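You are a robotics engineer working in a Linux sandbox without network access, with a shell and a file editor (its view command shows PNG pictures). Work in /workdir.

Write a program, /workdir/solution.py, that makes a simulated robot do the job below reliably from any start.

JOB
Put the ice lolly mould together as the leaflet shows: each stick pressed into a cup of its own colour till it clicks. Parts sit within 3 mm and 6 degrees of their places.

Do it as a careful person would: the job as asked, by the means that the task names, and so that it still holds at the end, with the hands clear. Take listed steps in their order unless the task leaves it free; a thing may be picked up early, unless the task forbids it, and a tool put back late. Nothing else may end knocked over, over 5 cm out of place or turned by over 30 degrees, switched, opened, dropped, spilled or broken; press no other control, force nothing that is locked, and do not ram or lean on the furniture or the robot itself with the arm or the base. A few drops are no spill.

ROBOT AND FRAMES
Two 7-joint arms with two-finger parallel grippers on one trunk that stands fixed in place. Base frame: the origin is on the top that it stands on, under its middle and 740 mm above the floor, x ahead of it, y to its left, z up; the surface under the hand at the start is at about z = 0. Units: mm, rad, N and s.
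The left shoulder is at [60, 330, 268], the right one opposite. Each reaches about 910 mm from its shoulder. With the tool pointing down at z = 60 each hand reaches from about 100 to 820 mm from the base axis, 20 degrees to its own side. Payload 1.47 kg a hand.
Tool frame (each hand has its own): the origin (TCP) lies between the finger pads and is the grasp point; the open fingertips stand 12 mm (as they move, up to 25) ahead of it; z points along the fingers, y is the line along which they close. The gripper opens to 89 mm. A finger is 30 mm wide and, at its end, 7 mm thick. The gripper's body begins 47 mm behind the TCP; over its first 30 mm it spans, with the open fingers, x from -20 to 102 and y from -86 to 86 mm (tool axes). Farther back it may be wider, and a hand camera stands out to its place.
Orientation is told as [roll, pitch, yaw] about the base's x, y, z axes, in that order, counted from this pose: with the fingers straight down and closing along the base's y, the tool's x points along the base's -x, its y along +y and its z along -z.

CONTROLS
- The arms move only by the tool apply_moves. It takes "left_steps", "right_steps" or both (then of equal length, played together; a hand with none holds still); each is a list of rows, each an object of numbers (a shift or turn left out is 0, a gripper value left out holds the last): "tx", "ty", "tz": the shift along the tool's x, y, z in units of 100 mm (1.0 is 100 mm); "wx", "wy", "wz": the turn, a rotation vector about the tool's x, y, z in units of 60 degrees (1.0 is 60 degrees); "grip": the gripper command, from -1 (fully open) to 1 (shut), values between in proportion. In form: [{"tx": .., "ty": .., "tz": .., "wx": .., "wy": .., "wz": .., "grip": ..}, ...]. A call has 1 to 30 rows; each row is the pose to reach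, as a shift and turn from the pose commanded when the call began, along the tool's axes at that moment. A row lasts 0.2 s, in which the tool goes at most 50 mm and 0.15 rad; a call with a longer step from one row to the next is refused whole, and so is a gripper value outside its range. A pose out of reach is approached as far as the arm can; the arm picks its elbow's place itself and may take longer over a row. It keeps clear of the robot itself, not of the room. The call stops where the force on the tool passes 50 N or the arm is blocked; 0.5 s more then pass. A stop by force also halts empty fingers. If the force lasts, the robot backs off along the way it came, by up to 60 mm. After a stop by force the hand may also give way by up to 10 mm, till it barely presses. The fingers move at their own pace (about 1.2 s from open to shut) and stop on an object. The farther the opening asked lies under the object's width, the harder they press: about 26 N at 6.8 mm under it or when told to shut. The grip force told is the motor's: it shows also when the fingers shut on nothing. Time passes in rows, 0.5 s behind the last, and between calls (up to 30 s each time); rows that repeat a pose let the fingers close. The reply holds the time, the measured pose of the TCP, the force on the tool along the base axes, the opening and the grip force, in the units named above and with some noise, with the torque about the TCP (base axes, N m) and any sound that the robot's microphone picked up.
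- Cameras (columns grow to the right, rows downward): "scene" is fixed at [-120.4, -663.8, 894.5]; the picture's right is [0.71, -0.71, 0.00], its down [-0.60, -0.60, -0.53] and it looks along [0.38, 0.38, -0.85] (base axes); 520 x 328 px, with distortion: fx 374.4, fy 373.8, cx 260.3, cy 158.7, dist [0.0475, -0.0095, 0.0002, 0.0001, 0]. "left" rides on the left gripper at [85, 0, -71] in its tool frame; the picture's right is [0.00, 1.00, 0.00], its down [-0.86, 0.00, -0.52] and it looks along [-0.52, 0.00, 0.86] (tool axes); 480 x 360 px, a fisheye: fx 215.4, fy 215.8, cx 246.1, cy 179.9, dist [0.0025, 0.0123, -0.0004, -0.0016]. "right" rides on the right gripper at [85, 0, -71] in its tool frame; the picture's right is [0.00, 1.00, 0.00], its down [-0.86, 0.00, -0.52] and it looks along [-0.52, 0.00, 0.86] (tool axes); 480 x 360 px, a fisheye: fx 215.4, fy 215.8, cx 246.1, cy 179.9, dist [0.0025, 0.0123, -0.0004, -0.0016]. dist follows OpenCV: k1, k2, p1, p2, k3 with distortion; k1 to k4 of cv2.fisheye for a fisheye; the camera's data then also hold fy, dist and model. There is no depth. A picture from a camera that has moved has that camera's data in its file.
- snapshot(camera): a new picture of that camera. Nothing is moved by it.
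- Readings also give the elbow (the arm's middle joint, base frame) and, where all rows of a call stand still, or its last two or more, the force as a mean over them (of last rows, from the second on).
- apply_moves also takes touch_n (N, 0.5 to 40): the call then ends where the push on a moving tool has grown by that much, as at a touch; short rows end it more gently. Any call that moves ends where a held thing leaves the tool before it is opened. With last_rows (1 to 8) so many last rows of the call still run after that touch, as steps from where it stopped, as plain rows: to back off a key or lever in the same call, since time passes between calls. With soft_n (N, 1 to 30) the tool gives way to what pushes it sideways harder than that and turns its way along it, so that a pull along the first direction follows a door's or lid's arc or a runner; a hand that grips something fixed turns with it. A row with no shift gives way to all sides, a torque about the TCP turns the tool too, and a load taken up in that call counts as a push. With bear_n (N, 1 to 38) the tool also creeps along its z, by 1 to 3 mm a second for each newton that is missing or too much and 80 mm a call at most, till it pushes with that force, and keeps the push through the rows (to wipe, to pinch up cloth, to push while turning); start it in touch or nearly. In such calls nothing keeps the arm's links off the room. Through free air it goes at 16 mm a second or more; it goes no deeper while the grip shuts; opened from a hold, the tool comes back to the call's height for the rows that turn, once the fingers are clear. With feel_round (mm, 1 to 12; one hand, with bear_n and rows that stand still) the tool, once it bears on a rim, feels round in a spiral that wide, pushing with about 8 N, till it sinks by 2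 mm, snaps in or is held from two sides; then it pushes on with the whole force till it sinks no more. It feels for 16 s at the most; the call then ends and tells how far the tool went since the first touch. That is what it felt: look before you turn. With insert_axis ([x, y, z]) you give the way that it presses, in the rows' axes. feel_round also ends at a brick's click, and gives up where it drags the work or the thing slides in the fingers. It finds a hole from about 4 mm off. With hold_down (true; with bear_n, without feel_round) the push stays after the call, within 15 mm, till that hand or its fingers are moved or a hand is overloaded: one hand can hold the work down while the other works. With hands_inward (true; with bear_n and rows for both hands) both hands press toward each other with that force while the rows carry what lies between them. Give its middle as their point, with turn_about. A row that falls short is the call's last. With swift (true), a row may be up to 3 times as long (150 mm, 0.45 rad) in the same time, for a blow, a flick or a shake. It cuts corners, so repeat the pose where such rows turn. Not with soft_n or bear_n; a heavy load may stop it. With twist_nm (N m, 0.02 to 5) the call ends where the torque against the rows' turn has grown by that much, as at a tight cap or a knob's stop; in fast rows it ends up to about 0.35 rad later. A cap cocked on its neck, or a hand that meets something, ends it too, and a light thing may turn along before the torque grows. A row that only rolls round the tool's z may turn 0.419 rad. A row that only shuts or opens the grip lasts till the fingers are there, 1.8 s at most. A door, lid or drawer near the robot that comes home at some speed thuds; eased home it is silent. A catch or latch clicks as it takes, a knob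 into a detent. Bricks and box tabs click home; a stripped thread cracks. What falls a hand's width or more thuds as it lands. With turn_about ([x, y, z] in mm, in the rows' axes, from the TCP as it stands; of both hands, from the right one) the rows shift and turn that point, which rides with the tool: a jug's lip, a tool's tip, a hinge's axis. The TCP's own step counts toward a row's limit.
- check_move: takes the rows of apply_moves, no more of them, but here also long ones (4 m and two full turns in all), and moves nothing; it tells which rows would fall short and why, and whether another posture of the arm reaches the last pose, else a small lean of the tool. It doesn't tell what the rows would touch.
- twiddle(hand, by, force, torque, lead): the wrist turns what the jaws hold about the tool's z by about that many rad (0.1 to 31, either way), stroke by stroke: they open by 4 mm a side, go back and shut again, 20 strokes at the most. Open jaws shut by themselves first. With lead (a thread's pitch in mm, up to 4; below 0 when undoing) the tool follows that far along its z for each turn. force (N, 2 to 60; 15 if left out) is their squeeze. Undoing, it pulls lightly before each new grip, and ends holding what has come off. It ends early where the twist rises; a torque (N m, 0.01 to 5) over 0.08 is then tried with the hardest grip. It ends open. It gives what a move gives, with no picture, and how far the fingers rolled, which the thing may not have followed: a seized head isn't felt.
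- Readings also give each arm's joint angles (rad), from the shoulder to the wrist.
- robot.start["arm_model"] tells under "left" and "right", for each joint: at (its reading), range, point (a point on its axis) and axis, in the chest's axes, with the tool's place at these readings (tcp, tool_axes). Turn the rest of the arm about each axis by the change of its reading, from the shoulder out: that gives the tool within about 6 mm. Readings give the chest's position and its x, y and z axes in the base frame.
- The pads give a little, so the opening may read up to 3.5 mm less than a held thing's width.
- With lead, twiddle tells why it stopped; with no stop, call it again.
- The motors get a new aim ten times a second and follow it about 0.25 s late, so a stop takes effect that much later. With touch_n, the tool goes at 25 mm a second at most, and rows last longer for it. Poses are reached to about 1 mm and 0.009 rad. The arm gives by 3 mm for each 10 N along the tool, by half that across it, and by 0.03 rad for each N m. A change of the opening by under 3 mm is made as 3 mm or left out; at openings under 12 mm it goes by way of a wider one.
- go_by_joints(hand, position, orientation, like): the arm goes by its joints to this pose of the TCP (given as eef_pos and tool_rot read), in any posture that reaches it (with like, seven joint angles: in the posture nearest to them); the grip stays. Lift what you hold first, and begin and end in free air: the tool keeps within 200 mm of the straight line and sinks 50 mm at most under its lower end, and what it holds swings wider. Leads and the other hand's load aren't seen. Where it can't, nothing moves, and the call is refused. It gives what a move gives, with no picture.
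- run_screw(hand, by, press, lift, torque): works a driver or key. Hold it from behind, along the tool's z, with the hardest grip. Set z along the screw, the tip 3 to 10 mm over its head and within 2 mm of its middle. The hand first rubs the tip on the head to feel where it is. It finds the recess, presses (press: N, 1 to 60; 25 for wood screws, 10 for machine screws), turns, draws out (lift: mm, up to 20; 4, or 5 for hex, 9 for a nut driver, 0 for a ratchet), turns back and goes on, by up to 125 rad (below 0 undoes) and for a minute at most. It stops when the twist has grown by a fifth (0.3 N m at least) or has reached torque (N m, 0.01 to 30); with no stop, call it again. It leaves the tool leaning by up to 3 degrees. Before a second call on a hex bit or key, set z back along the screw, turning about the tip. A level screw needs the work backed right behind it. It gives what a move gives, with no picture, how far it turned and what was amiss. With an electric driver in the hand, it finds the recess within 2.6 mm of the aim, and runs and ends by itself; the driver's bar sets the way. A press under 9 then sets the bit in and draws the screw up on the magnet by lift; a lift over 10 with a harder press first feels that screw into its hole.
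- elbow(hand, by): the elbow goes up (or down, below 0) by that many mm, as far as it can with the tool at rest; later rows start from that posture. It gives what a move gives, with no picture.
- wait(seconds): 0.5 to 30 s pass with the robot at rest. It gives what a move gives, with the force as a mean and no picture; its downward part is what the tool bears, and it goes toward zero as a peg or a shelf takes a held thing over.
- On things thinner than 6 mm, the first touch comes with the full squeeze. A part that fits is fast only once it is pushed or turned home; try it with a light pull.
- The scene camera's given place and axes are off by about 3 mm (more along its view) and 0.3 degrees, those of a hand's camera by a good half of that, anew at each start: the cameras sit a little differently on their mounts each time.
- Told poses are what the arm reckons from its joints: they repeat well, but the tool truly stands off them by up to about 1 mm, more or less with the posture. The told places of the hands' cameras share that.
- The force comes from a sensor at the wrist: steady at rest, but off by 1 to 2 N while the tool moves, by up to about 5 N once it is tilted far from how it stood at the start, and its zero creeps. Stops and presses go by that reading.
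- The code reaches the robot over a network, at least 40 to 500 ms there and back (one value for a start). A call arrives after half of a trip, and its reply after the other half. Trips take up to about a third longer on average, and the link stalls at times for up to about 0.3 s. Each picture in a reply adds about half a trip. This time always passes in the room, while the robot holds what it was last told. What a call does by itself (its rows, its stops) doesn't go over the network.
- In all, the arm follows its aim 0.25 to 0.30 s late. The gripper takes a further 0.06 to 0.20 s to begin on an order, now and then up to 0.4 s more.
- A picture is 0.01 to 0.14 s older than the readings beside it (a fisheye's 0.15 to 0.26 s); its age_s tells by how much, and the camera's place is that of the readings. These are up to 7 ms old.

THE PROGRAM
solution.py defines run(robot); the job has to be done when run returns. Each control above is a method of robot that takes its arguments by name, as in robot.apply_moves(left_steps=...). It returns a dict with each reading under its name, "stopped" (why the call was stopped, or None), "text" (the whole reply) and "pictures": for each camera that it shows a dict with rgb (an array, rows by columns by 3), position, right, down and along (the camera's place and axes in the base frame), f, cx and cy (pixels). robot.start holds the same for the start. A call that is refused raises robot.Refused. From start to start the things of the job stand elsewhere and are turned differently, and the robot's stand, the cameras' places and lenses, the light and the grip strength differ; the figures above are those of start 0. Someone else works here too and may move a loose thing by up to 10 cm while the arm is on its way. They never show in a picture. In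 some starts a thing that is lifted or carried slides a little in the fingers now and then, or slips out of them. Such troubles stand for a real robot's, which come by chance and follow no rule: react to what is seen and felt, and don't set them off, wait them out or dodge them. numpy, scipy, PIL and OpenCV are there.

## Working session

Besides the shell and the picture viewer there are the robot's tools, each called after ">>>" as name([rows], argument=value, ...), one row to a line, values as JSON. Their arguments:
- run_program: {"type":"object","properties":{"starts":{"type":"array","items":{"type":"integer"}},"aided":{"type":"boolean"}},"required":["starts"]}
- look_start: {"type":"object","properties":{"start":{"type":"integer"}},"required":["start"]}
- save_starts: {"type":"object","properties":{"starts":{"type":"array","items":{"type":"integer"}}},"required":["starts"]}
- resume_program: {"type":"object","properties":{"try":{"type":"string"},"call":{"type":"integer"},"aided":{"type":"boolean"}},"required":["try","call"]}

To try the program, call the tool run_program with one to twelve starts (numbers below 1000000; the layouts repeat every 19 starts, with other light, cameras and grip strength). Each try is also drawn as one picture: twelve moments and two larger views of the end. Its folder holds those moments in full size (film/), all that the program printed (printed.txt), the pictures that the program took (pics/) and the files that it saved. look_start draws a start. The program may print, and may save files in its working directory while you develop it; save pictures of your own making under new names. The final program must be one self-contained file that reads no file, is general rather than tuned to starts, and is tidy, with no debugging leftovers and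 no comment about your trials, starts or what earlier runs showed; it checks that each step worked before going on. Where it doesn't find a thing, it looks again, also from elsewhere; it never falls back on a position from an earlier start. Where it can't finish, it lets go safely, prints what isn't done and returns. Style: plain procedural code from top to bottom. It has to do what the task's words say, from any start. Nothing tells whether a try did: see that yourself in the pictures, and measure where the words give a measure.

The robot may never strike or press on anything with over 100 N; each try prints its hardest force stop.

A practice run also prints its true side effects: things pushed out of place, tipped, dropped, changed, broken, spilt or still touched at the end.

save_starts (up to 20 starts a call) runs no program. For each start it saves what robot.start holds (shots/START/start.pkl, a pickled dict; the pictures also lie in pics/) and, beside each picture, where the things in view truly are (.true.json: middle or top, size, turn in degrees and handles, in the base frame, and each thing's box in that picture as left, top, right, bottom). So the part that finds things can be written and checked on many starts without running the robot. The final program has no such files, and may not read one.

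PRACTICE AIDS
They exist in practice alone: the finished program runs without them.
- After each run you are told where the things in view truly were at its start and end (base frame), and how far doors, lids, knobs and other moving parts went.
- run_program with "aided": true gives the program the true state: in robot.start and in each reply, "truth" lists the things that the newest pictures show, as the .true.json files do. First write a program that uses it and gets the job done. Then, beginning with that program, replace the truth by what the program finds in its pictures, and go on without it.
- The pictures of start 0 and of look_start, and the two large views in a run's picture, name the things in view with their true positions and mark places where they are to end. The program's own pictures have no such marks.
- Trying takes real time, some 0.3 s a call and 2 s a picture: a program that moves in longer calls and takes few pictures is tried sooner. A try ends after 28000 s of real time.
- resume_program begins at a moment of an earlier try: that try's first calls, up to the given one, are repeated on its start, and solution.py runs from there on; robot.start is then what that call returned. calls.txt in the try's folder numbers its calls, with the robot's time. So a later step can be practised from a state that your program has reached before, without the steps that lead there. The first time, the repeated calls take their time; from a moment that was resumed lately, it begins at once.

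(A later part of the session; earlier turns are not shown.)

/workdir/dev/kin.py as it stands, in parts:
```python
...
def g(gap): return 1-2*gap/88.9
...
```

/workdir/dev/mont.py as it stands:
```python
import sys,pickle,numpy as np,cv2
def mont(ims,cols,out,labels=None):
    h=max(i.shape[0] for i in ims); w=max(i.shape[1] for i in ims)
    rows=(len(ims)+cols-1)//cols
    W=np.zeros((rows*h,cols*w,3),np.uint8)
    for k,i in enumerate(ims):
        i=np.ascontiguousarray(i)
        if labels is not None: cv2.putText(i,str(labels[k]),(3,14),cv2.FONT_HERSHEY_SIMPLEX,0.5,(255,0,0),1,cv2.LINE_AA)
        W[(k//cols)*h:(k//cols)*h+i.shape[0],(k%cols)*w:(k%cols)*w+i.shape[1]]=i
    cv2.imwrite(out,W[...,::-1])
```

View /workdir/v/m.png

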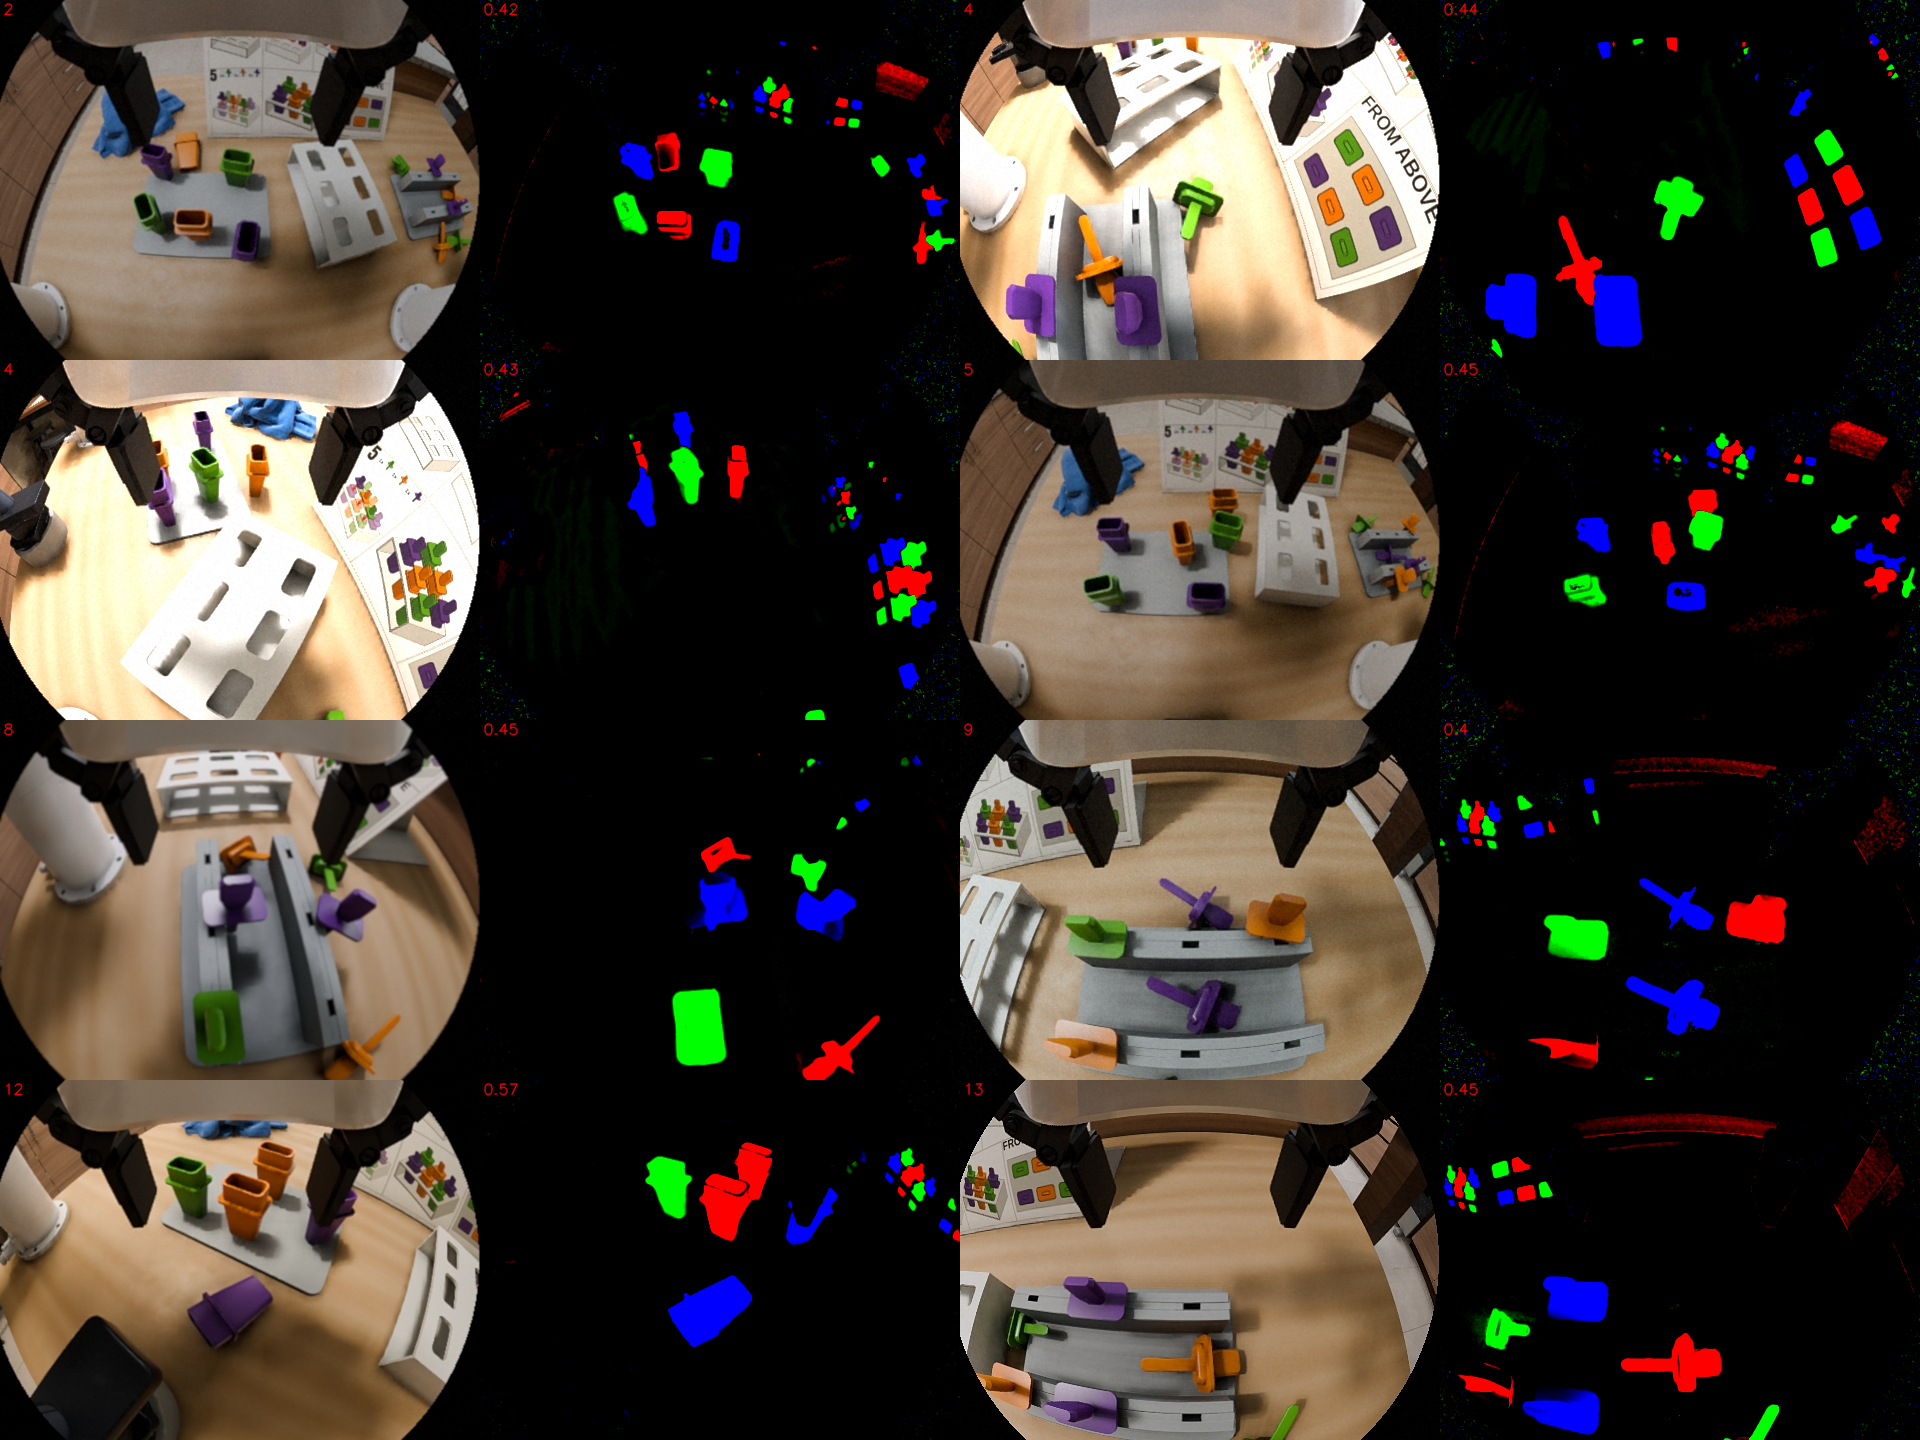

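```bash
mkdir -p /workdir/src; cd /workdir/src; cat > a_head.py <<'E'
"""Puts the ice lolly mould together: cups into the rack as the leaflet shows, then the sticks into the cups.

Lengths are in mm and angles in rad. A pose is a 4 x 4 matrix in the base frame.
"""
import cv2
import numpy as np
from scipy.spatial.transform import Rotation

COLOURS = ('orange', 'green', 'purple')
HANDS = ('left', 'right')
X, Y, Z = np.eye(3)
FULL_GAP = 88.9


# ---------------------------------------------------------------- poses

def unit(v):
    return v / np.maximum(np.linalg.norm(v, axis=-1, keepdims=True), 1e-9)


def shift(x=0.0, y=0.0, z=0.0):
    pose = np.eye(4)
    pose[:3, 3] = x, y, z
    return pose


def turn(axis, angle=1.0):
    pose = np.eye(4)
    pose[:3, :3] = Rotation.from_rotvec(np.asarray(axis, float) * angle).as_matrix()
    return pose


def carry(pose, points):
    return np.asarray(points, float) @ pose[:3, :3].T + pose[:3, 3]


def inverse(pose):
    return np.linalg.inv(pose)


def angle_between(a, b):
    return float(np.arccos(np.clip((np.sum(a[:3, :3] * b[:3, :3]) - 1) / 2, -1, 1)))


def ramp(value, low, high):
    return np.clip((value - low) / (high - low), 0, 1)


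DOWN = turn(Y, np.pi)


# ---------------------------------------------------------------- shapes

def slab(z0, long0, wide0, z1, long1, wide1, radius):
    """Corners of a convex piece between two rounded rectangles."""
    corners = []
    for z, long, wide in ((z0, long0, wide0), (z1, long1, wide1)):
        for quarter, (sx, sy) in enumerate(((1, 1), (-1, 1), (-1, -1), (1, -1))):
            for a in np.pi / 2 * (quarter + np.array([0, 0.5, 1])):
                corners.append((sx * (long / 2 - radius) + radius * np.cos(a),
                                sy * (wide / 2 - radius) + radius * np.sin(a), z))
    return np.array(corners)


def lattice(low, high, step):
    """Points on the faces of a box."""
    lines = [np.linspace(a, b, int(np.ceil((b - a) / step)) + 1) for a, b in zip(low, high)]
    points = np.stack(np.meshgrid(*lines), -1).reshape(-1, 3)
    return points[((points == low) | (points == high)).any(1)]


def rectangle(x, y, z, long, wide, corner, sign, step):
    """Points on the straight sides of a level rectangle, with the way out of the material at each."""
    rows = []
    for side in (1, -1):
        for t in np.linspace(corner - long / 2, long / 2 - corner, int(long / step) + 1):
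            rows.append((x + t, y + side * wide / 2, z, 0, side * sign, 0))
        for t in np.linspace(corner - wide / 2, wide / 2 - corner, int(wide / step) + 1):
            rows.append((x + side * long / 2, y + t, z, side * sign, 0, 0))
    return rows


# A part's origin is the middle of its lower end, x its long side, z up when it is in place.
PIECES = {
    'cup': np.array([slab(0, 32, 16, 52, 42, 24, 6), slab(52, 50, 32, 55, 50, 32, 8), slab(55, 42, 24, 75, 42, 24, 6)]),
    'stick': np.array([slab(0, 8, 3, 44, 10, 3, 1), slab(44, 32, 14, 50, 38, 20, 5), slab(50, 48, 30, 53, 48, 30, 6),
                       slab(53, 16, 8, 68, 22, 8, 2), slab(68, 22, 8, 85, 20, 8, 2)]),
}
HEIGHT = {'cup': 75.0, 'stick': 85.0}
SEAT = {'cup': 8.0, 'stick': 33.0}
# The ways a part can rest: the axis it has fallen about, its tilt in degrees and the height of its middle.
RESTS = {
    'cup': ((X, 0, 42), (X, 82, 16), (Y, 81, 24)),
    'stick': ((X, 0, 54), (X, 111, 22), (X, 74, 16), (Y, 68, 25), (Y, 113, 31)),
}
HOLES = [(x, y) for y in (32, -32) for x in (-62, 0, 62)]
RACK_EDGES = np.array(rectangle(0, 0, 60, 200, 124, 4, 1, 5)
                      + [row for x, y in HOLES for row in rectangle(x, y, 60, 43, 25, 6, -1, 5)])
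STAND_EDGES = np.array([row for y in (40, -40) for row in rectangle(0, y, 56, 200, 22, 2, 1, 5)]
                       + [row for y in (40, -40) for x in (-72, 0, 72) for row in rectangle(x, y, 56, 12, 5.5, 1, -1, 4)])
BOXES = {
    'rack': [((-100, -62, 0), (100, 62, 60))],
    'stand': [((-100, 29, 0), (100, 51, 56)), ((-100, -51, 0), (100, -29, 56)), ((-110, -75, 0), (110, 75, 8))],
    'leaflet': [((-210, 0, -4), (210, 306, 0))],
}


def tip_reach(gap):
    """How far the fingertips stand ahead of the TCP."""
    return 55 * np.cos(np.arcsin((35.465 - (FULL_GAP - gap) / 2) / 55)) - 30.04


def gripper_boxes(gap):
    """The gripper as boxes in the tool frame."""
    tip, half = tip_reach(gap), gap / 2
    boxes = [((-24, -53, -90), (33, 53, -45)), ((-50, -50, -230), (50, 50, -90)), ((33, -18, -125), (103, 18, -58))]
    for width, near, far, thick in ((16, 0, 8, 7), (16, 8, 20, 10), (16, 20, 42, 13), (16, 42, 56, 25), (11, 56, 90, 52)):
        outer = min(half + thick, 86)
        boxes.append(((-width, half, tip - far), (width, outer, tip - near)))
        boxes.append(((-width, -outer, tip - far), (width, -half, tip - near)))
    return np.array(boxes, float)


def middle(part):
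    return carry(part['pose'], Z * HEIGHT[part['kind']] / 2)


E
cat > b_vision.py <<'E'
# ---------------------------------------------------------------- pictures

def project(view, points):
    """Pixels of points in a fisheye picture."""
    local = (points - view['eye']) @ view['axes']
    side = np.hypot(local[..., 0], local[..., 1]) + 1e-9
    angle = np.arctan2(side, local[..., 2])
    k, square = view['dist'], angle * angle
    scale = angle * (1 + square * (k[0] + square * (k[1] + square * (k[2] + square * k[3])))) / side
    return (local[..., :2] * scale[..., None] * view['focal'] + view['centre']).astype(np.float32)


def sample(view, layer, points):
    """A layer of a view at a two-dimensional array of points."""
    return cv2.remap(view[layer], project(view, points), None, cv2.INTER_LINEAR)


def make_view(picture, tool, gap, mount):
    """Prepares a picture. 'marks' tells how orange, green and purple a pixel is, and whether it shows the table's things."""
    camera = np.eye(4)
    camera[:3] = np.array([picture['right'], picture['down'], picture['along'], picture['position']], float).T
    camera = camera @ mount
    view = dict(eye=camera[:3, 3], axes=camera[:3, :3], dist=picture['dist'],
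                focal=np.array([picture['f'], picture['fy']]), centre=np.array([picture['cx'], picture['cy']]))
    image = cv2.GaussianBlur(picture['rgb'].astype(np.float32), (0, 0), 0.6)
    rows, columns = np.indices(image.shape[:2])
    free = (np.hypot(columns - picture['cx'], rows - picture['cy']) < 1.05 * picture['f']).astype(np.uint8)
    for low, high in gripper_boxes(gap)[[0] + list(range(3, 13))]:
        pixels = project(view, carry(tool, lattice(low - 1, high + 1, 12)))
        cv2.fillConvexPoly(free, cv2.convexHull(pixels).round().astype(np.int32), 0)
    logs = np.log(image + 10)
    red, yellow = logs[..., 0] - logs[..., 1], logs[..., 1] - logs[..., 2]
    warmth = red + 0.5 * yellow
    table = (free > 0) & (yellow > 0.12) & (yellow < 0.65) & (red > 0) & (red < 0.45) & (image[..., 1] > 60)
    table_warmth = np.percentile(warmth[table], 85) if table.sum() > 5000 else 0.45
    table_red = np.median((red - 0.62 * yellow)[table]) if table.sum() > 5000 else 0.0
    shiny = 0.7 * ramp(red - 0.62 * yellow - max(table_red, 0), 0.04, 0.11) * ramp(yellow, 0.04, 0.12)
    orange = np.maximum(ramp(warmth - table_warmth, 0.12, 0.45) * ramp(red, 0, 0.1) * ramp(yellow, -0.1, 0.05), shiny)
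    green = ramp(np.minimum(0.35 * yellow - red, 0.25 - 2 * red), 0.08, 0.4) * ramp(yellow, -0.05, 0.1)
    purple = ramp(np.minimum(red - yellow, 4 * red), 0.08, 0.35) * ramp(-yellow, -0.02, 0.1)
    lit = ramp(image.max(2), 10, 22)
    view['marks'] = np.dstack([orange, green, purple, lit]).astype(np.float32) * free[..., None]
    view['image'] = image
    return view


def in_sight(view, points, fixtures):
    """Which points are not hidden behind the rack, the stand or the leaflet."""
    seen = np.ones(points.shape[:-1], bool)
    for name, pose in fixtures.items():
        back = inverse(pose)
        eye = carry(back, view['eye'])
        rays = carry(back, points) - eye + 1e-9
        for low, high in BOXES[name][:2]:
            a, b = (low - eye) / rays, (high - eye) / rays
            enter, leave = np.minimum(a, b).max(-1), np.maximum(a, b).min(-1)
            seen &= ~((enter < leave) & (enter > 0) & (enter < (np.inf if name == 'leaflet' else 1)))
    return seen


def evidence(view, colour, points, fixtures):
    """Above 0 where the colour shows, below 0 where the background does, and 0 where the view can't tell."""
    marks = sample(view, 'marks', points)
    own = marks[..., colour]
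    other = np.clip(marks[..., :3].sum(-1) - own, 0, 1)
    return (1.8 * own - 0.8) * marks[..., 3] * (1 - other) * in_sight(view, points, fixtures)


def facing(view, centre):
    """Axes of the plane through a point that faces the camera."""
    ahead = unit(centre - view['eye'])
    right = unit(np.cross(view['axes'][:, 1], ahead))
    return np.array([right, np.cross(ahead, right), ahead])


def flatten(view, centre, axes, points):
    local = (points - view['eye']) @ axes.T
    return (local[..., :2] / local[..., 2:] * np.linalg.norm(centre - view['eye'])).astype(np.float32)


def silhouette(flat_pieces, size, step):
    mask = np.zeros((size, size), np.uint8)
    for piece in flat_pieces:
        corners = (cv2.convexHull(piece) / step + (size - 1) / 2) * 16
        cv2.fillConvexPoly(mask, corners.round().astype(np.int32), 1, cv2.LINE_8, 4)
    return mask


def window(view, centre, size, step):
    axes = facing(view, centre)
    line = (np.arange(size) - (size - 1) / 2) * step
    return axes, centre + line[None, :, None] * axes[0] + line[:, None, None] * axes[1]


def part_outline(view, part):
    """Points on a part's outline as a view sees it, and the way out at each."""
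    centre, pieces = middle(part), carry(part['pose'], PIECES[part['kind']])
    axes = facing(view, centre)
    flat = flatten(view, centre, axes, pieces)
    starts, ends = [], []
    for piece, corners in zip(pieces, flat):
        ring = piece[cv2.convexHull(corners, returnPoints=False)[:, 0]]
        starts.append(ring)
        ends.append(np.roll(ring, -1, 0))
    starts, spans = np.vstack(starts), np.vstack(ends) - np.vstack(starts)
    across = np.cross(spans, unit(starts - view['eye']))
    lengths = np.linalg.norm(across, axis=1)
    run = np.cumsum(lengths)
    places = np.arange(1.0, run[-1], 2.0)
    edge = np.searchsorted(run, places)
    points = starts[edge] + spans[edge] * (1 - (run[edge] - places) / lengths[edge])[:, None]
    normals = unit(across[edge])
    beside = (flatten(view, centre, axes, points + 1.3 * normals) * 2 + 159.5).round().astype(int).clip(0, 319)
    outer = silhouette(flat, 320, 0.5)[beside[:, 1], beside[:, 0]] == 0
    return points[outer], normals[outer]


def fixture_outline(view, pose, edges):
    """Those edges of a level top that hide what lies behind them, and the way out at each."""
    points, out = carry(pose, edges[:, :3]), edges[:, 3:] @ pose[:3, :3].T
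    rays = unit(points - view['eye'])
    clean = np.sum(out * rays, 1) > -0.12
    return points[clean], unit(np.cross(np.cross(Z, out), rays) * -1)[clean]


def find_edges(view, points, normals, reach, colour=None):
    """How far along each normal the picture has its edge, and how far that can be trusted."""
    step = max(np.linalg.norm(points.mean(0) - view['eye']) / view['focal'][0] / 2, reach / 14)
    offsets = np.arange(-int(reach / step) - 5, int(reach / step) + 6) * step
    probes = points[:, None] + offsets[:, None] * normals[:, None]
    image, marks = sample(view, 'image', probes), sample(view, 'marks', probes)
    slope = np.linalg.norm(image[:, 5:-3] - image[:, 3:-5], axis=2)
    inner, outer = marks[:, :-8], marks[:, 8:]
    if colour is None:
        gate = (1 - inner[..., :3].max(2)) * (1 - outer[..., :3].max(2)) * inner[..., 3] * outer[..., 3]
        strength = gate * slope / (slope + 15)
    else:
        gate = (marks[:, 2:-6, colour] - outer[..., colour]).clip(0) * outer[..., 3]
        strength = gate * slope / (slope + 10)
    offsets = offsets[4:-4]
    rows = np.arange(len(points))
    best = (strength * np.exp(-0.5 * (offsets / reach) ** 2))[:, 1:-1].argmax(1) + 1
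    trust = strength[rows, best]
    for _ in range(2):
        best = (best + np.argmax([slope[rows, best + d] for d in (-1, 0, 1)], 0) - 1).clip(1, len(offsets) - 2)
    before, peak, after = (slope[rows, best + d] for d in (-1, 0, 1))
    fine = np.clip(0.5 * (after - before) / np.maximum(2 * peak - before - after, 1e-3), -0.6, 0.6)
    return offsets[best] + fine * step, ramp(trust, 0.15, 0.45)


def fit_part(part, views, fixtures, reaches, stiffness=(0, 0, 0, 0, 0, 0)):
    """Draws a part's outline onto the edges in the views. Stiffness holds it to its first pose, along and about its own axes."""
    part = dict(part)
    first, half = part['pose'], shift(z=HEIGHT[part['kind']] / 2)
    hold = np.array(stiffness) * (1, 1, 1, 900, 900, 900)
    for reach in reaches:
        frame = part['pose'] @ half
        gone = inverse(frame) @ first @ half
        matrix = np.diag(hold + (0.3, 0.3, 0.3, 150, 150, 150))
        pull = hold * np.r_[gone[:3, 3], Rotation.from_matrix(gone[:3, :3]).as_rotvec()]
        for view in views:
            points, normals = part_outline(view, part)
            offsets, trust = find_edges(view, points, normals, reach, part['colour'])
            weights = trust * in_sight(view, points, fixtures) / (1 + (offsets / (0.35 * reach)) ** 2)
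            weights *= min(1.0, (200 / np.linalg.norm(frame[:3, 3] - view['eye'])) ** 2)
            rows = np.c_[normals @ frame[:3, :3], np.cross(points - frame[:3, 3], normals) @ frame[:3, :3]]
            matrix += (rows.T * weights) @ rows
            pull += rows.T @ (weights * offsets)
        change = np.linalg.solve(matrix, pull)
        part['pose'] = frame @ shift(*change[:3]) @ turn(change[3:]) @ inverse(half)
    return part


def judge_part(part, views, fixtures):
    """Notes how much of its colour a part explains (score) and what share of its outline lies on edges (support)."""
    score, found, wanted = 0.0, 0.0, 1e-6
    for view in views:
        centre = middle(part)
        axes, points = window(view, centre, 76, 1.5)
        mask = silhouette(flatten(view, centre, axes, carry(part['pose'], PIECES[part['kind']])), 76, 1.5) > 0
        score += 2.25 * evidence(view, part['colour'], points[mask][None], fixtures).sum()
        points, normals = part_outline(view, part)
        offsets, trust = find_edges(view, points, normals, 2.5, part['colour'])
        told = np.abs(evidence(view, part['colour'], (points - normals)[None], fixtures)[0]) > 0.1
        found += np.sum(told * trust * np.exp(-0.5 * (offsets / 1.2) ** 2))
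        wanted += told.sum()
    return dict(part, score=score / len(views), support=found / wanted, edges=found / len(views))


def best_views(views, point, count):
    """The nearest views that show a point."""
    showing = [view for view in views if sample(view, 'marks', point + lattice((-12,) * 3, (12,) * 3, 24)[None])[..., 3].mean() > 0.3]
    return sorted(showing, key=lambda view: np.linalg.norm(view['eye'] - point))[:count]


def match_part(kinds, colour, spot, views, fixtures):
    """The part that best explains the colour near a spot of the table, out of all the ways that it can rest."""
    centre = np.r_[spot[:2], 35.0]
    views = best_views(views, centre, 4)
    if not views:
        return None
    line = np.arange(-30, 31, 2.0)
    moves = np.stack(np.meshgrid(line, line, [0.0]), -1).reshape(-1, 3)
    crops = []
    for view in views:
        axes, points = window(view, centre, 104, 2.0)
        cells = (flatten(view, centre, axes, centre + moves) / 2 + 20).round().astype(int).clip(0, 40)
        crops.append((view, axes, evidence(view, colour, points, fixtures).astype(np.float32), cells))
    guesses = []
    for kind in kinds:
        for axis, tilt, height in RESTS[kind]:
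            rest = turn(axis, np.radians(tilt)) @ shift(z=-HEIGHT[kind] / 2)
            ring = []
            for yaw in np.radians(np.arange(0, 360 if tilt else 180, 15)):
                pose = shift(*centre[:2], height) @ turn(Z, yaw) @ rest
                pieces, total = carry(pose, PIECES[kind]), 0
                for view, axes, crop, cells in crops:
                    mask = silhouette(flatten(view, centre, axes, pieces), 64, 2.0).astype(np.float32)
                    total = total + cv2.matchTemplate(crop, mask, cv2.TM_CCORR)[cells[:, 1], cells[:, 0]]
                ring.append((total.max(), dict(kind=kind, colour=colour, pose=shift(*moves[total.argmax()]) @ pose)))
            guesses += [g for i, g in enumerate(ring) if g[0] >= max(ring[i - 1][0], ring[(i + 1) % len(ring)][0])]
    guesses.sort(key=lambda guess: -guess[0])
    fits = [judge_part(fit_part(part, views, fixtures, (7, 5, 4, 3, 3), (0, 0, 0, 0.3, 0.3, 0.3)), views, fixtures)
            for total, part in guesses[:7] if total > 0.6 * guesses[0][0]]
    fits = [part for part in fits if -4 < carry(part['pose'], PIECES[part['kind']])[..., 2].min() < 40]
    if not fits:
        return None
    best = max(fits, key=lambda part: part['score'] * (0.5 + part['support']))
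    return judge_part(fit_part(best, views, fixtures, (3, 2, 2)), views, fixtures)


def is_sound(part):
    return part is not None and part['support'] > 0.45 and part['score'] > 200


def blank_out(views, part):
    """Takes a part that is known out of the views."""
    for view in views:
        for piece in project(view, carry(part['pose'], PIECES[part['kind']])):
            ring = cv2.convexHull(piece).round().astype(np.int32)
            cv2.fillConvexPoly(view['marks'], ring, (0, 0, 0, 0))
            cv2.polylines(view['marks'], [ring], True, (0, 0, 0, 0), 2)


def find_parts(views, fixtures, known, area):
    """All parts that the views show within an area, but for the known ones."""
    views = [dict(view, marks=view['marks'].copy()) for view in views]
    for part in known:
        blank_out(views, part)
    (x0, x1), (y0, y1) = area
    grid = np.stack(np.meshgrid(np.arange(x0, x1, 5.0), np.arange(y0, y1, 5.0), (12, 24, 38, 52, 66, 80)), -1)
    points = grid.reshape(len(grid), -1, 3)
    looks = []
    for view in views:
        rays = points - view['eye']
        steep = np.hypot(rays[..., 0], rays[..., 1]) < -1.3 * rays[..., 2]
        looks.append((view, project(view, points), steep & in_sight(view, points, fixtures)))
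    parts, tried = [], np.zeros(grid.shape[:2] + (3,), bool)
    for _ in range(30):
        votes, voters = 0, 0.7
        for view, pixels, usable in looks:
            marks = cv2.remap(view['marks'], pixels, None, cv2.INTER_LINEAR) * usable[..., None]
            votes = votes + marks[..., :3]
            voters = voters + marks[..., 3:] - 0.8 * (marks[..., :3].sum(-1, keepdims=True) - marks[..., :3]) * marks[..., 3:]
        solid = ramp(votes / np.maximum(voters, 0.7), 0.45, 0.7).reshape(grid.shape)
        heat = cv2.GaussianBlur(solid.sum(2).astype(np.float32), (0, 0), 2.0) * ~tried
        row, column, colour = np.unravel_index(heat.argmax(), heat.shape)
        if heat.max() < 0.15:
            break
        spot = grid[row, column, 0]
        part = match_part(PIECES, int(colour), spot, views, fixtures)
        if is_sound(part):
            parts.append(part)
            blank_out(views, part)
        else:
            tried[..., colour] |= np.linalg.norm(grid[:, :, 0] - spot, axis=-1) < 30
    return parts


def fit_fixture(pose, edges, views, reaches):
    """Draws a level top's edges onto those in the views. Gives its pose and the share of them that was found."""
    support = 0.0
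    for reach in reaches:
        matrix, pull, found, wanted = np.diag([0.1, 0.1, 100.0]), np.zeros(3), 0.0, 1e-6
        for view in views:
            points, normals = fixture_outline(view, pose, edges)
            offsets, trust = find_edges(view, points, normals, reach)
            weights = trust / (1 + (offsets / (0.3 * reach)) ** 2) * (200 / np.linalg.norm(points - view['eye'], axis=1)) ** 2
            rows = np.c_[normals[:, :2], np.cross(points - pose[:3, 3], normals)[:, 2]]
            matrix += (rows.T * weights) @ rows
            pull += rows.T @ (weights * offsets)
            marks = sample(view, 'marks', points[None])[0]
            found += np.sum(trust * np.exp(-0.5 * offsets ** 2))
            wanted += np.sum(marks[:, 3] * (1 - marks[:, :3].max(1)))
        change = np.linalg.solve(matrix, pull)
        pose = shift(*change[:2]) @ pose @ turn(Z, change[2])
        support = found / wanted
    return pose, support


def find_fixture(edges, views, area):
    """Searches an area for the rack's or the stand's top, at every turn."""
    (x0, x1), (y0, y1) = area
    grid = np.stack(np.meshgrid(np.arange(x0 - 120, x1 + 121, 2.0), np.arange(y0 - 120, y1 + 121, 2.0), edges[0, 2]), -1)[:, :, 0]
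    field, voters = 0, 0.6
    for view in views:
        image, marks = sample(view, 'image', grid), sample(view, 'marks', grid)
        slopes = cv2.Sobel(image, -1, 1, 0) + 1j * cv2.Sobel(image, -1, 0, 1)
        square = np.sum(slopes ** 2, 2)
        near = np.linalg.norm(grid - view['eye'], axis=-1) < 1.7 * (view['eye'][2] - edges[0, 2])
        usable = near * cv2.erode(marks[..., 3] * (1 - marks[..., :3].max(2)), np.ones((3, 3)))
        field = field + usable * square / (np.abs(square) + 80 ** 2)
        voters = voters + usable
    field = field / voters
    field = cv2.GaussianBlur(np.dstack([field.real, field.imag]).astype(np.float32), (0, 0), 1.0)
    guesses = []
    for yaw in np.radians(np.arange(0, 180, 3)):
        cells = (carry(turn(Z, yaw), edges[:, :3]) / 2 + 60).round().astype(int)
        double = 2 * (yaw + np.arctan2(edges[:, 4], edges[:, 3]))
        template = np.zeros((121, 121, 2), np.float32)
        template[cells[:, 1], cells[:, 0]] = np.c_[np.cos(double), np.sin(double)]
        _, peak, _, (column, row) = cv2.minMaxLoc(cv2.matchTemplate(field, template, cv2.TM_CCORR))
        guesses.append((peak, shift(x0 + 2 * column, y0 + 2 * row) @ turn(Z, yaw)))
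    guesses.sort(key=lambda guess: -guess[0])
    fits = [fit_fixture(pose, edges, best_views(views, carry(pose, edges[0, 2] * Z), 3), (6, 4, 3, 2)) for _, pose in guesses[:4]]
    return max(fits, key=lambda fit: fit[1])


def read_leaflet(views):
    """Finds the leaflet by its plan from above. Gives its pose, the plan's colours (back row first, left to right) and a score."""
    patches = np.array([(126 + 43 * i, 64.5 + 22.5 * j, 0) for j in (1, -1) for i in (-1, 0, 1)])
    inside = (patches[:, None] + [(x, y, 0) for x in (-11, 11) for y in (-6, 6)]).reshape(-1, 3)
    between = np.array([(126 + 21.5 * i, 64.5 + 22.5 * j, 0) for i in range(-3, 4) for j in range(-2, 3) if i % 2 or j % 2 == 0])
    places = np.stack(np.meshgrid(np.arange(330, 620, 4.0), np.arange(-380, 120, 4.0), [0.0]), -1)[:, :, 0]
    best = (-1.0, None, None)
    for yaw in np.radians(np.arange(-115, -64, 5)):
        lean = turn(Z, yaw) @ turn(X, np.radians(60))
        points = places.reshape(-1, 1, 3).astype(np.float32) + carry(lean, np.vstack([inside, between]))
        marks = sum(sample(view, 'marks', points) for view in views)
        shares = marks[..., :3] / (marks[..., 3:] + 0.5)
        colours = shares[:, :len(inside)].reshape(-1, 6, 4, 3).mean(2)
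        scores = (colours.max(2).mean(1) + colours.max(2).min(1)) / 2 - 2 * shares[:, len(inside):].sum(2).mean(1)
        i = scores.argmax()
        if scores[i] > best[0]:
            best = (scores[i], shift(*places.reshape(-1, 3)[i]) @ lean, colours[i].argmax(1).tolist())
    return best[1], best[2], best[0]


E
cd ../dev; cat > lib.py <<'E'
import pickle,glob,time,sys
exec(open('/workdir/src/a_head.py').read()+open('/workdir/src/b_vision.py').read())
def load(run): return pickle.load(open((glob.glob(f'/workdir/runs/{run}/log.pkl')+glob.glob(f'/workdir/runs/{run}*/log.pkl'))[0],'rb'))
def tool_of(st,h):
    T=np.eye(4); T[:3,:3]=Rotation.from_euler('xyz',st[h+'_tool_rot']).as_matrix(); T=T@DOWN; T[:3,3]=st[h+'_eef_pos']; return T
def views_of(L):
    out=[]
    for l in L:
        v=make_view(l['pic'],tool_of(l['state'],l['cam']),l['state'][l['cam']+'_finger_gap'],np.eye(4)); v['tag']=l['tag']; v['cam']=l['cam']; v['rgb']=l['pic']['rgb']; out.append(v)
    return out
def truth_of(L):
    T={}
    for l in L:
        for t in l['truth']:
            if 'centre' in t: T[(t['name'],tuple(t['centre']))]=t
    return list(T.values())
def yaw_of(p): return np.degrees(np.arctan2(p[1,0],p[0,0]))
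def w180(a): return (a+90)%180-90
def draw(view,parts,fix={},s=2):
    im=cv2.resize(view['rgb'],None,fx=s,fy=s,interpolation=cv2.INTER_CUBIC)
    def dots(P,c):
        for u,v in (project(view,P)+.5)*s-.5:
            if 0<=u<im.shape[1]-1 and 0<=v<im.shape[0]-1: im[int(round(v)),int(round(u))]=c
    for p in parts:
        try: dots(part_outline(view,p)[0],(0,255,255))
        except Exception as e: pass
    for n,e in (('rack',RACK_EDGES),('stand',STAND_EDGES)):
        if n in fix: dots(fixture_outline(view,fix[n],e)[0],(255,0,0))
    return im
E
cat > t3.py <<'E'
from lib import *
for s in (2,4,5,8,9,12,13,16,17,18):
    L=load(f'007_start{s}'); t0=time.time(); V=views_of(L); T=truth_of(L); t1=time.time()
    sv=[v for v in V if v['tag']=='survey']
    rack,sr=find_fixture(RACK_EDGES,sv,((150,430),(-380,60))); t2=time.time()
    stand,ss=find_fixture(STAND_EDGES,sv,((130,430),(-600,-200))); t3=time.time()
    leaf,plan,sl=read_leaflet(sv); t4=time.time()
    tr=[t for t in T if 'rack' in t['name']][0]; ts=[t for t in T if 'stick board' in t['name']][0]; tl=[t for t in T if 'leaflet' in t['name']][0]
    print(s,'rack',np.round(rack[:2,3]-tr['centre'][:2],1),'%.1f %.2f'%(w180(yaw_of(rack)-tr['yaw']),sr),'stand',np.round(stand[:2,3]-ts['centre'][:2],1),'%.1f %.2f'%(w180(yaw_of(stand)-ts['yaw']),ss),
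      'leaf',np.round(leaf[:2,3]+96.5*unit(leaf[:2,1])-tl['centre'][:2]),round(yaw_of(leaf)-tl['yaw']),plan,'%.2f'%sl,'t %.1f %.1f %.1f %.1f'%(t1-t0,t2-t1,t3-t2,t4-t3))
E
python t3.py
```

```text
2 rack [-1.7 -1.5] -0.3 0.68 stand [-2.6 -1.3] 0.0 0.82 leaf [ 4. -5.] -2 [1, 0, 2, 2, 0, 1] 0.62 t 0.4 0.4 0.4 2.0
4 rack [2.  0.4] -0.0 0.47 stand [ 0.3 -2.9] -0.4 0.68 leaf [-2. -1.] 3 [1, 0, 2, 2, 0, 1] 0.73 t 0.2 0.4 0.4 1.8
5 rack [-0.1 -2.6] -0.2 0.75 stand [-0.7 -1.6] 0.0 0.80 leaf [ 4. -3.] 0 [1, 0, 2, 2, 0, 1] 0.77 t 0.3 0.4 0.4 1.8
8 rack [-1.9  1.1] 0.2 0.68 stand [-2.  -1.5] 0.4 0.65 leaf [ 1. -0.] -2 [1, 0, 2, 2, 0, 1] 0.65 t 0.3 0.4 0.4 1.9
9 rack [-0.2 -0.4] 0.3 0.70 stand [-3.2 -0.5] 0.1 0.71 leaf [ 2. -1.] -1 [1, 0, 2, 2, 0, 1] 0.67 t 0.2 0.4 0.4 1.8
12 rack [-1.4 -1.2] 0.4 0.70 stand [-1.2 -0.9] 0.2 0.58 leaf [ 0. -3.] 0 [1, 0, 2, 2, 0, 1] 0.80 t 0.2 0.4 0.4 1.8
13 rack [-1.8  1.1] -0.7 0.50 stand [-3.  -0.6] 0.1 0.73 leaf [4. 0.] -2 [1, 0, 2, 2, 0, 1] 0.76 t 0.2 0.4 0.4 1.8
16 rack [-0.3 -0.5] -0.5 0.80 stand [-0.5 -0.8] 0.1 0.70 leaf [-0. -3.] 0 [1, 0, 2, 2, 0, 1] 0.72 t 0.2 0.4 0.4 1.8
17 rack [-1.1 -1.8] -0.0 0.59 stand [ 1.3 -0.2] 0.1 0.79 leaf [-0. -3.] 0 [1, 0, 2, 2, 0, 1] 0.63 t 0.3 0.4 0.4 1.8
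18 rack [-0.6 -2.2] 0.3 0.58 stand [-1.4  0.5] 0.1 0.80 leaf [-0. -1.] 0 [1, 0, 2, 2, 0, 1] 0.48 t 0.2 0.4 0.4 1.7
```

```bash
cd /workdir/dev; cat > t4.py <<'E'
from lib import *
from mont import mont
def cmp(p,T):
    c=middle(p); name=COLOURS[p['colour']]+' lolly '+p['kind']
    ts=[t for t in T if t['name']==name]; t=min(ts,key=lambda t:np.linalg.norm(c-t['centre']))
    tilt=np.degrees(np.arccos(p['pose'][2,2])); d=c-t['centre']; dy=w180(yaw_of(p['pose'])-t['yaw'])
    bad=np.linalg.norm(d)>6 or abs(tilt-t['tilt'])>8 or (abs(dy)>8 and t['tilt'] not in (68,81))
    return bad,f"{name:20s} {t['centre']} tilt {t['tilt']:3d} d {np.round(d,1)} dtilt {tilt-t['tilt']:.0f} dyaw {dy:.0f} score {p['score']:.0f} sup {p['support']:.2f}"
if __name__=='__main__':
  ims=[]
  for s in [int(a) for a in sys.argv[1:]] or (2,4,5,8,9,12,13,16,17,18):
    L=load(f'007_start{s}'); V=views_of(L); T=truth_of(L)
    sv=[v for v in V if v['tag']=='survey']
    fix=dict(rack=find_fixture(RACK_EDGES,sv,((150,430),(-380,60)))[0],stand=find_fixture(STAND_EDGES,sv,((130,430),(-600,-200)))[0],leaflet=read_leaflet(sv)[0])
    t0=time.time(); parts=find_parts(sv,fix,[],((60,520),(-680,330)))
    print('start',s,len(parts),'t %.1f'%(time.time()-t0),'min sup %.2f score %.0f'%(min(p['support'] for p in parts),min(p['score'] for p in parts)))
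    for p in parts:
        bad,txt=cmp(p,T)
        if bad or len(sys.argv)>1: print('  ','BAD' if bad else '   ',txt)
    for t in T:
        if t['name'].endswith(('cup','stick')) and min(np.linalg.norm(middle(p)-t['centre']) for p in parts)>15: print('   MISSED',t['name'],t['centre'],t['tilt'])
    ims+=[draw(v,parts,fix)[::-1,::-1] for v in sv]
    pickle.dump((fix,parts),open(f'/tmp/sv{s}.pkl','wb'))
  if len(sys.argv)>1: mont([ims[i] for i in (0,1,4,5)],2,'../v/m.png')
E
python t4.py
```

```text
start 2 11 t 9.4 min sup 0.48 score 953
   MISSED orange lolly cup [401.0, 80.0, 14.0] 82
start 4 11 t 10.2 min sup 0.52 score 507
   BAD green lolly cup      [306.0, -3.0, 46.0] tilt   0 d [ 2.7 -0.8 -9. ] dtilt 1 dyaw 2 score 1717 sup 0.52
   BAD purple lolly cup     [322.0, 117.0, 46.0] tilt   0 d [ 2.6 -0.5 -9.4] dtilt 0 dyaw 1 score 1832 sup 0.70
   BAD green lolly cup      [209.0, 114.0, 46.0] tilt   0 d [  2.4  -0.2 -10.1] dtilt 1 dyaw -0 score 1139 sup 0.58
   BAD orange lolly cup     [242.0, 45.0, 46.0] tilt   0 d [  2.2  -1.1 -11. ] dtilt 0 dyaw 1 score 1226 sup 0.56
   MISSED orange lolly cup [380.0, -3.0, 38.0] 0
start 5 12 t 6.3 min sup 0.52 score 663
start 8 12 t 7.8 min sup 0.51 score 781
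start 9 12 t 7.0 min sup 0.46 score 362
   BAD orange lolly stick   [242.0, -333.0, 55.0] tilt   0 d [-3.9 -1.4  0.8] dtilt 8 dyaw -1 score 362 sup 0.46
start 12 12 t 6.2 min sup 0.49 score 383
   BAD orange lolly cup     [232.0, 25.0, 46.0] tilt   0 d [-0.7 -0.2 -6.5] dtilt 1 dyaw -1 score 1484 sup 0.70
   BAD green lolly cup      [227.0, 96.0, 46.0] tilt   0 d [-1.3  0.7 -5.9] dtilt 1 dyaw 1 score 1014 sup 0.71
start 13 11 t 9.1 min sup 0.46 score 540
   BAD green lolly cup      [336.0, -24.0, 46.0] tilt   0 d [-0.5  0.8 -6. ] dtilt 1 dyaw -1 score 2147 sup 0.66
   BAD green lolly cup      [274.0, 115.0, 46.0] tilt   0 d [-0.3  0.7 -7.1] dtilt 1 dyaw 1 score 1667 sup 0.63
   BAD purple lolly cup     [326.0, 120.0, 46.0] tilt   0 d [ 0.4  0.3 -6.4] dtilt 1 dyaw -0 score 1690 sup 0.66
   BAD orange lolly cup     [235.0, 38.0, 46.0] tilt   0 d [-0.7  0.9 -8.7] dtilt 1 dyaw 1 score 1509 sup 0.53
   MISSED orange lolly cup [408.0, 32.0, 14.0] 82
start 16 12 t 6.4 min sup 0.54 score 355
start 17 12 t 6.0 min sup 0.56 score 614
   BAD purple lolly cup     [209.0, -27.0, 46.0] tilt   0 d [-0.2 -3.8 -6.1] dtilt 1 dyaw 1 score 1598 sup 0.63
   BAD orange lolly cup     [242.0, 45.0, 46.0] tilt   0 d [-0.8 -3.1 -6.7] dtilt 1 dyaw 1 score 1337 sup 0.62
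   BAD green lolly cup      [242.0, 117.0, 46.0] tilt   0 d [-0.2 -3.1 -6.7] dtilt 1 dyaw 1 score 1319 sup 0.70
start 18 12 t 8.4 min sup 0.46 score 673
   BAD orange lolly cup     [223.0, 37.0, 46.0] tilt   0 d [-0.9 -1.2 -6.7] dtilt 1 dyaw -1 score 1770 sup 0.53
```

```bash
cd /workdir/dev; cat > t5.py <<'E'
from lib import *
from mont import mont
from t4 import cmp
def crop(view,part,s=5,half=45):
    c=project(view,middle(part)); im=draw(view,[part],{},s); x,y=(c*s).astype(int)
    im=cv2.copyMakeBorder(im,half*s,half*s,half*s,half*s,0)
    return im[y:y+2*half*s,x:x+2*half*s]
if __name__=='__main__':
    ims=[];lab=[]
    for s in (4,13):
        L=load(f'007_start{s}'); V=views_of(L); T=truth_of(L); fix,parts=pickle.load(open(f'/tmp/sv{s}.pkl','rb'))
        for p in [p for p in parts if p['kind']=='cup'][:2]:
            for v in best_views([v for v in V if v['cam']=='left'],middle(p),4):
                ims.append(crop(v,p)); lab.append(f"{s} {v['tag']}")
    mont(ims,4,'../v/m.png',lab)
E
python t5.py
```

```text
(no output)
```

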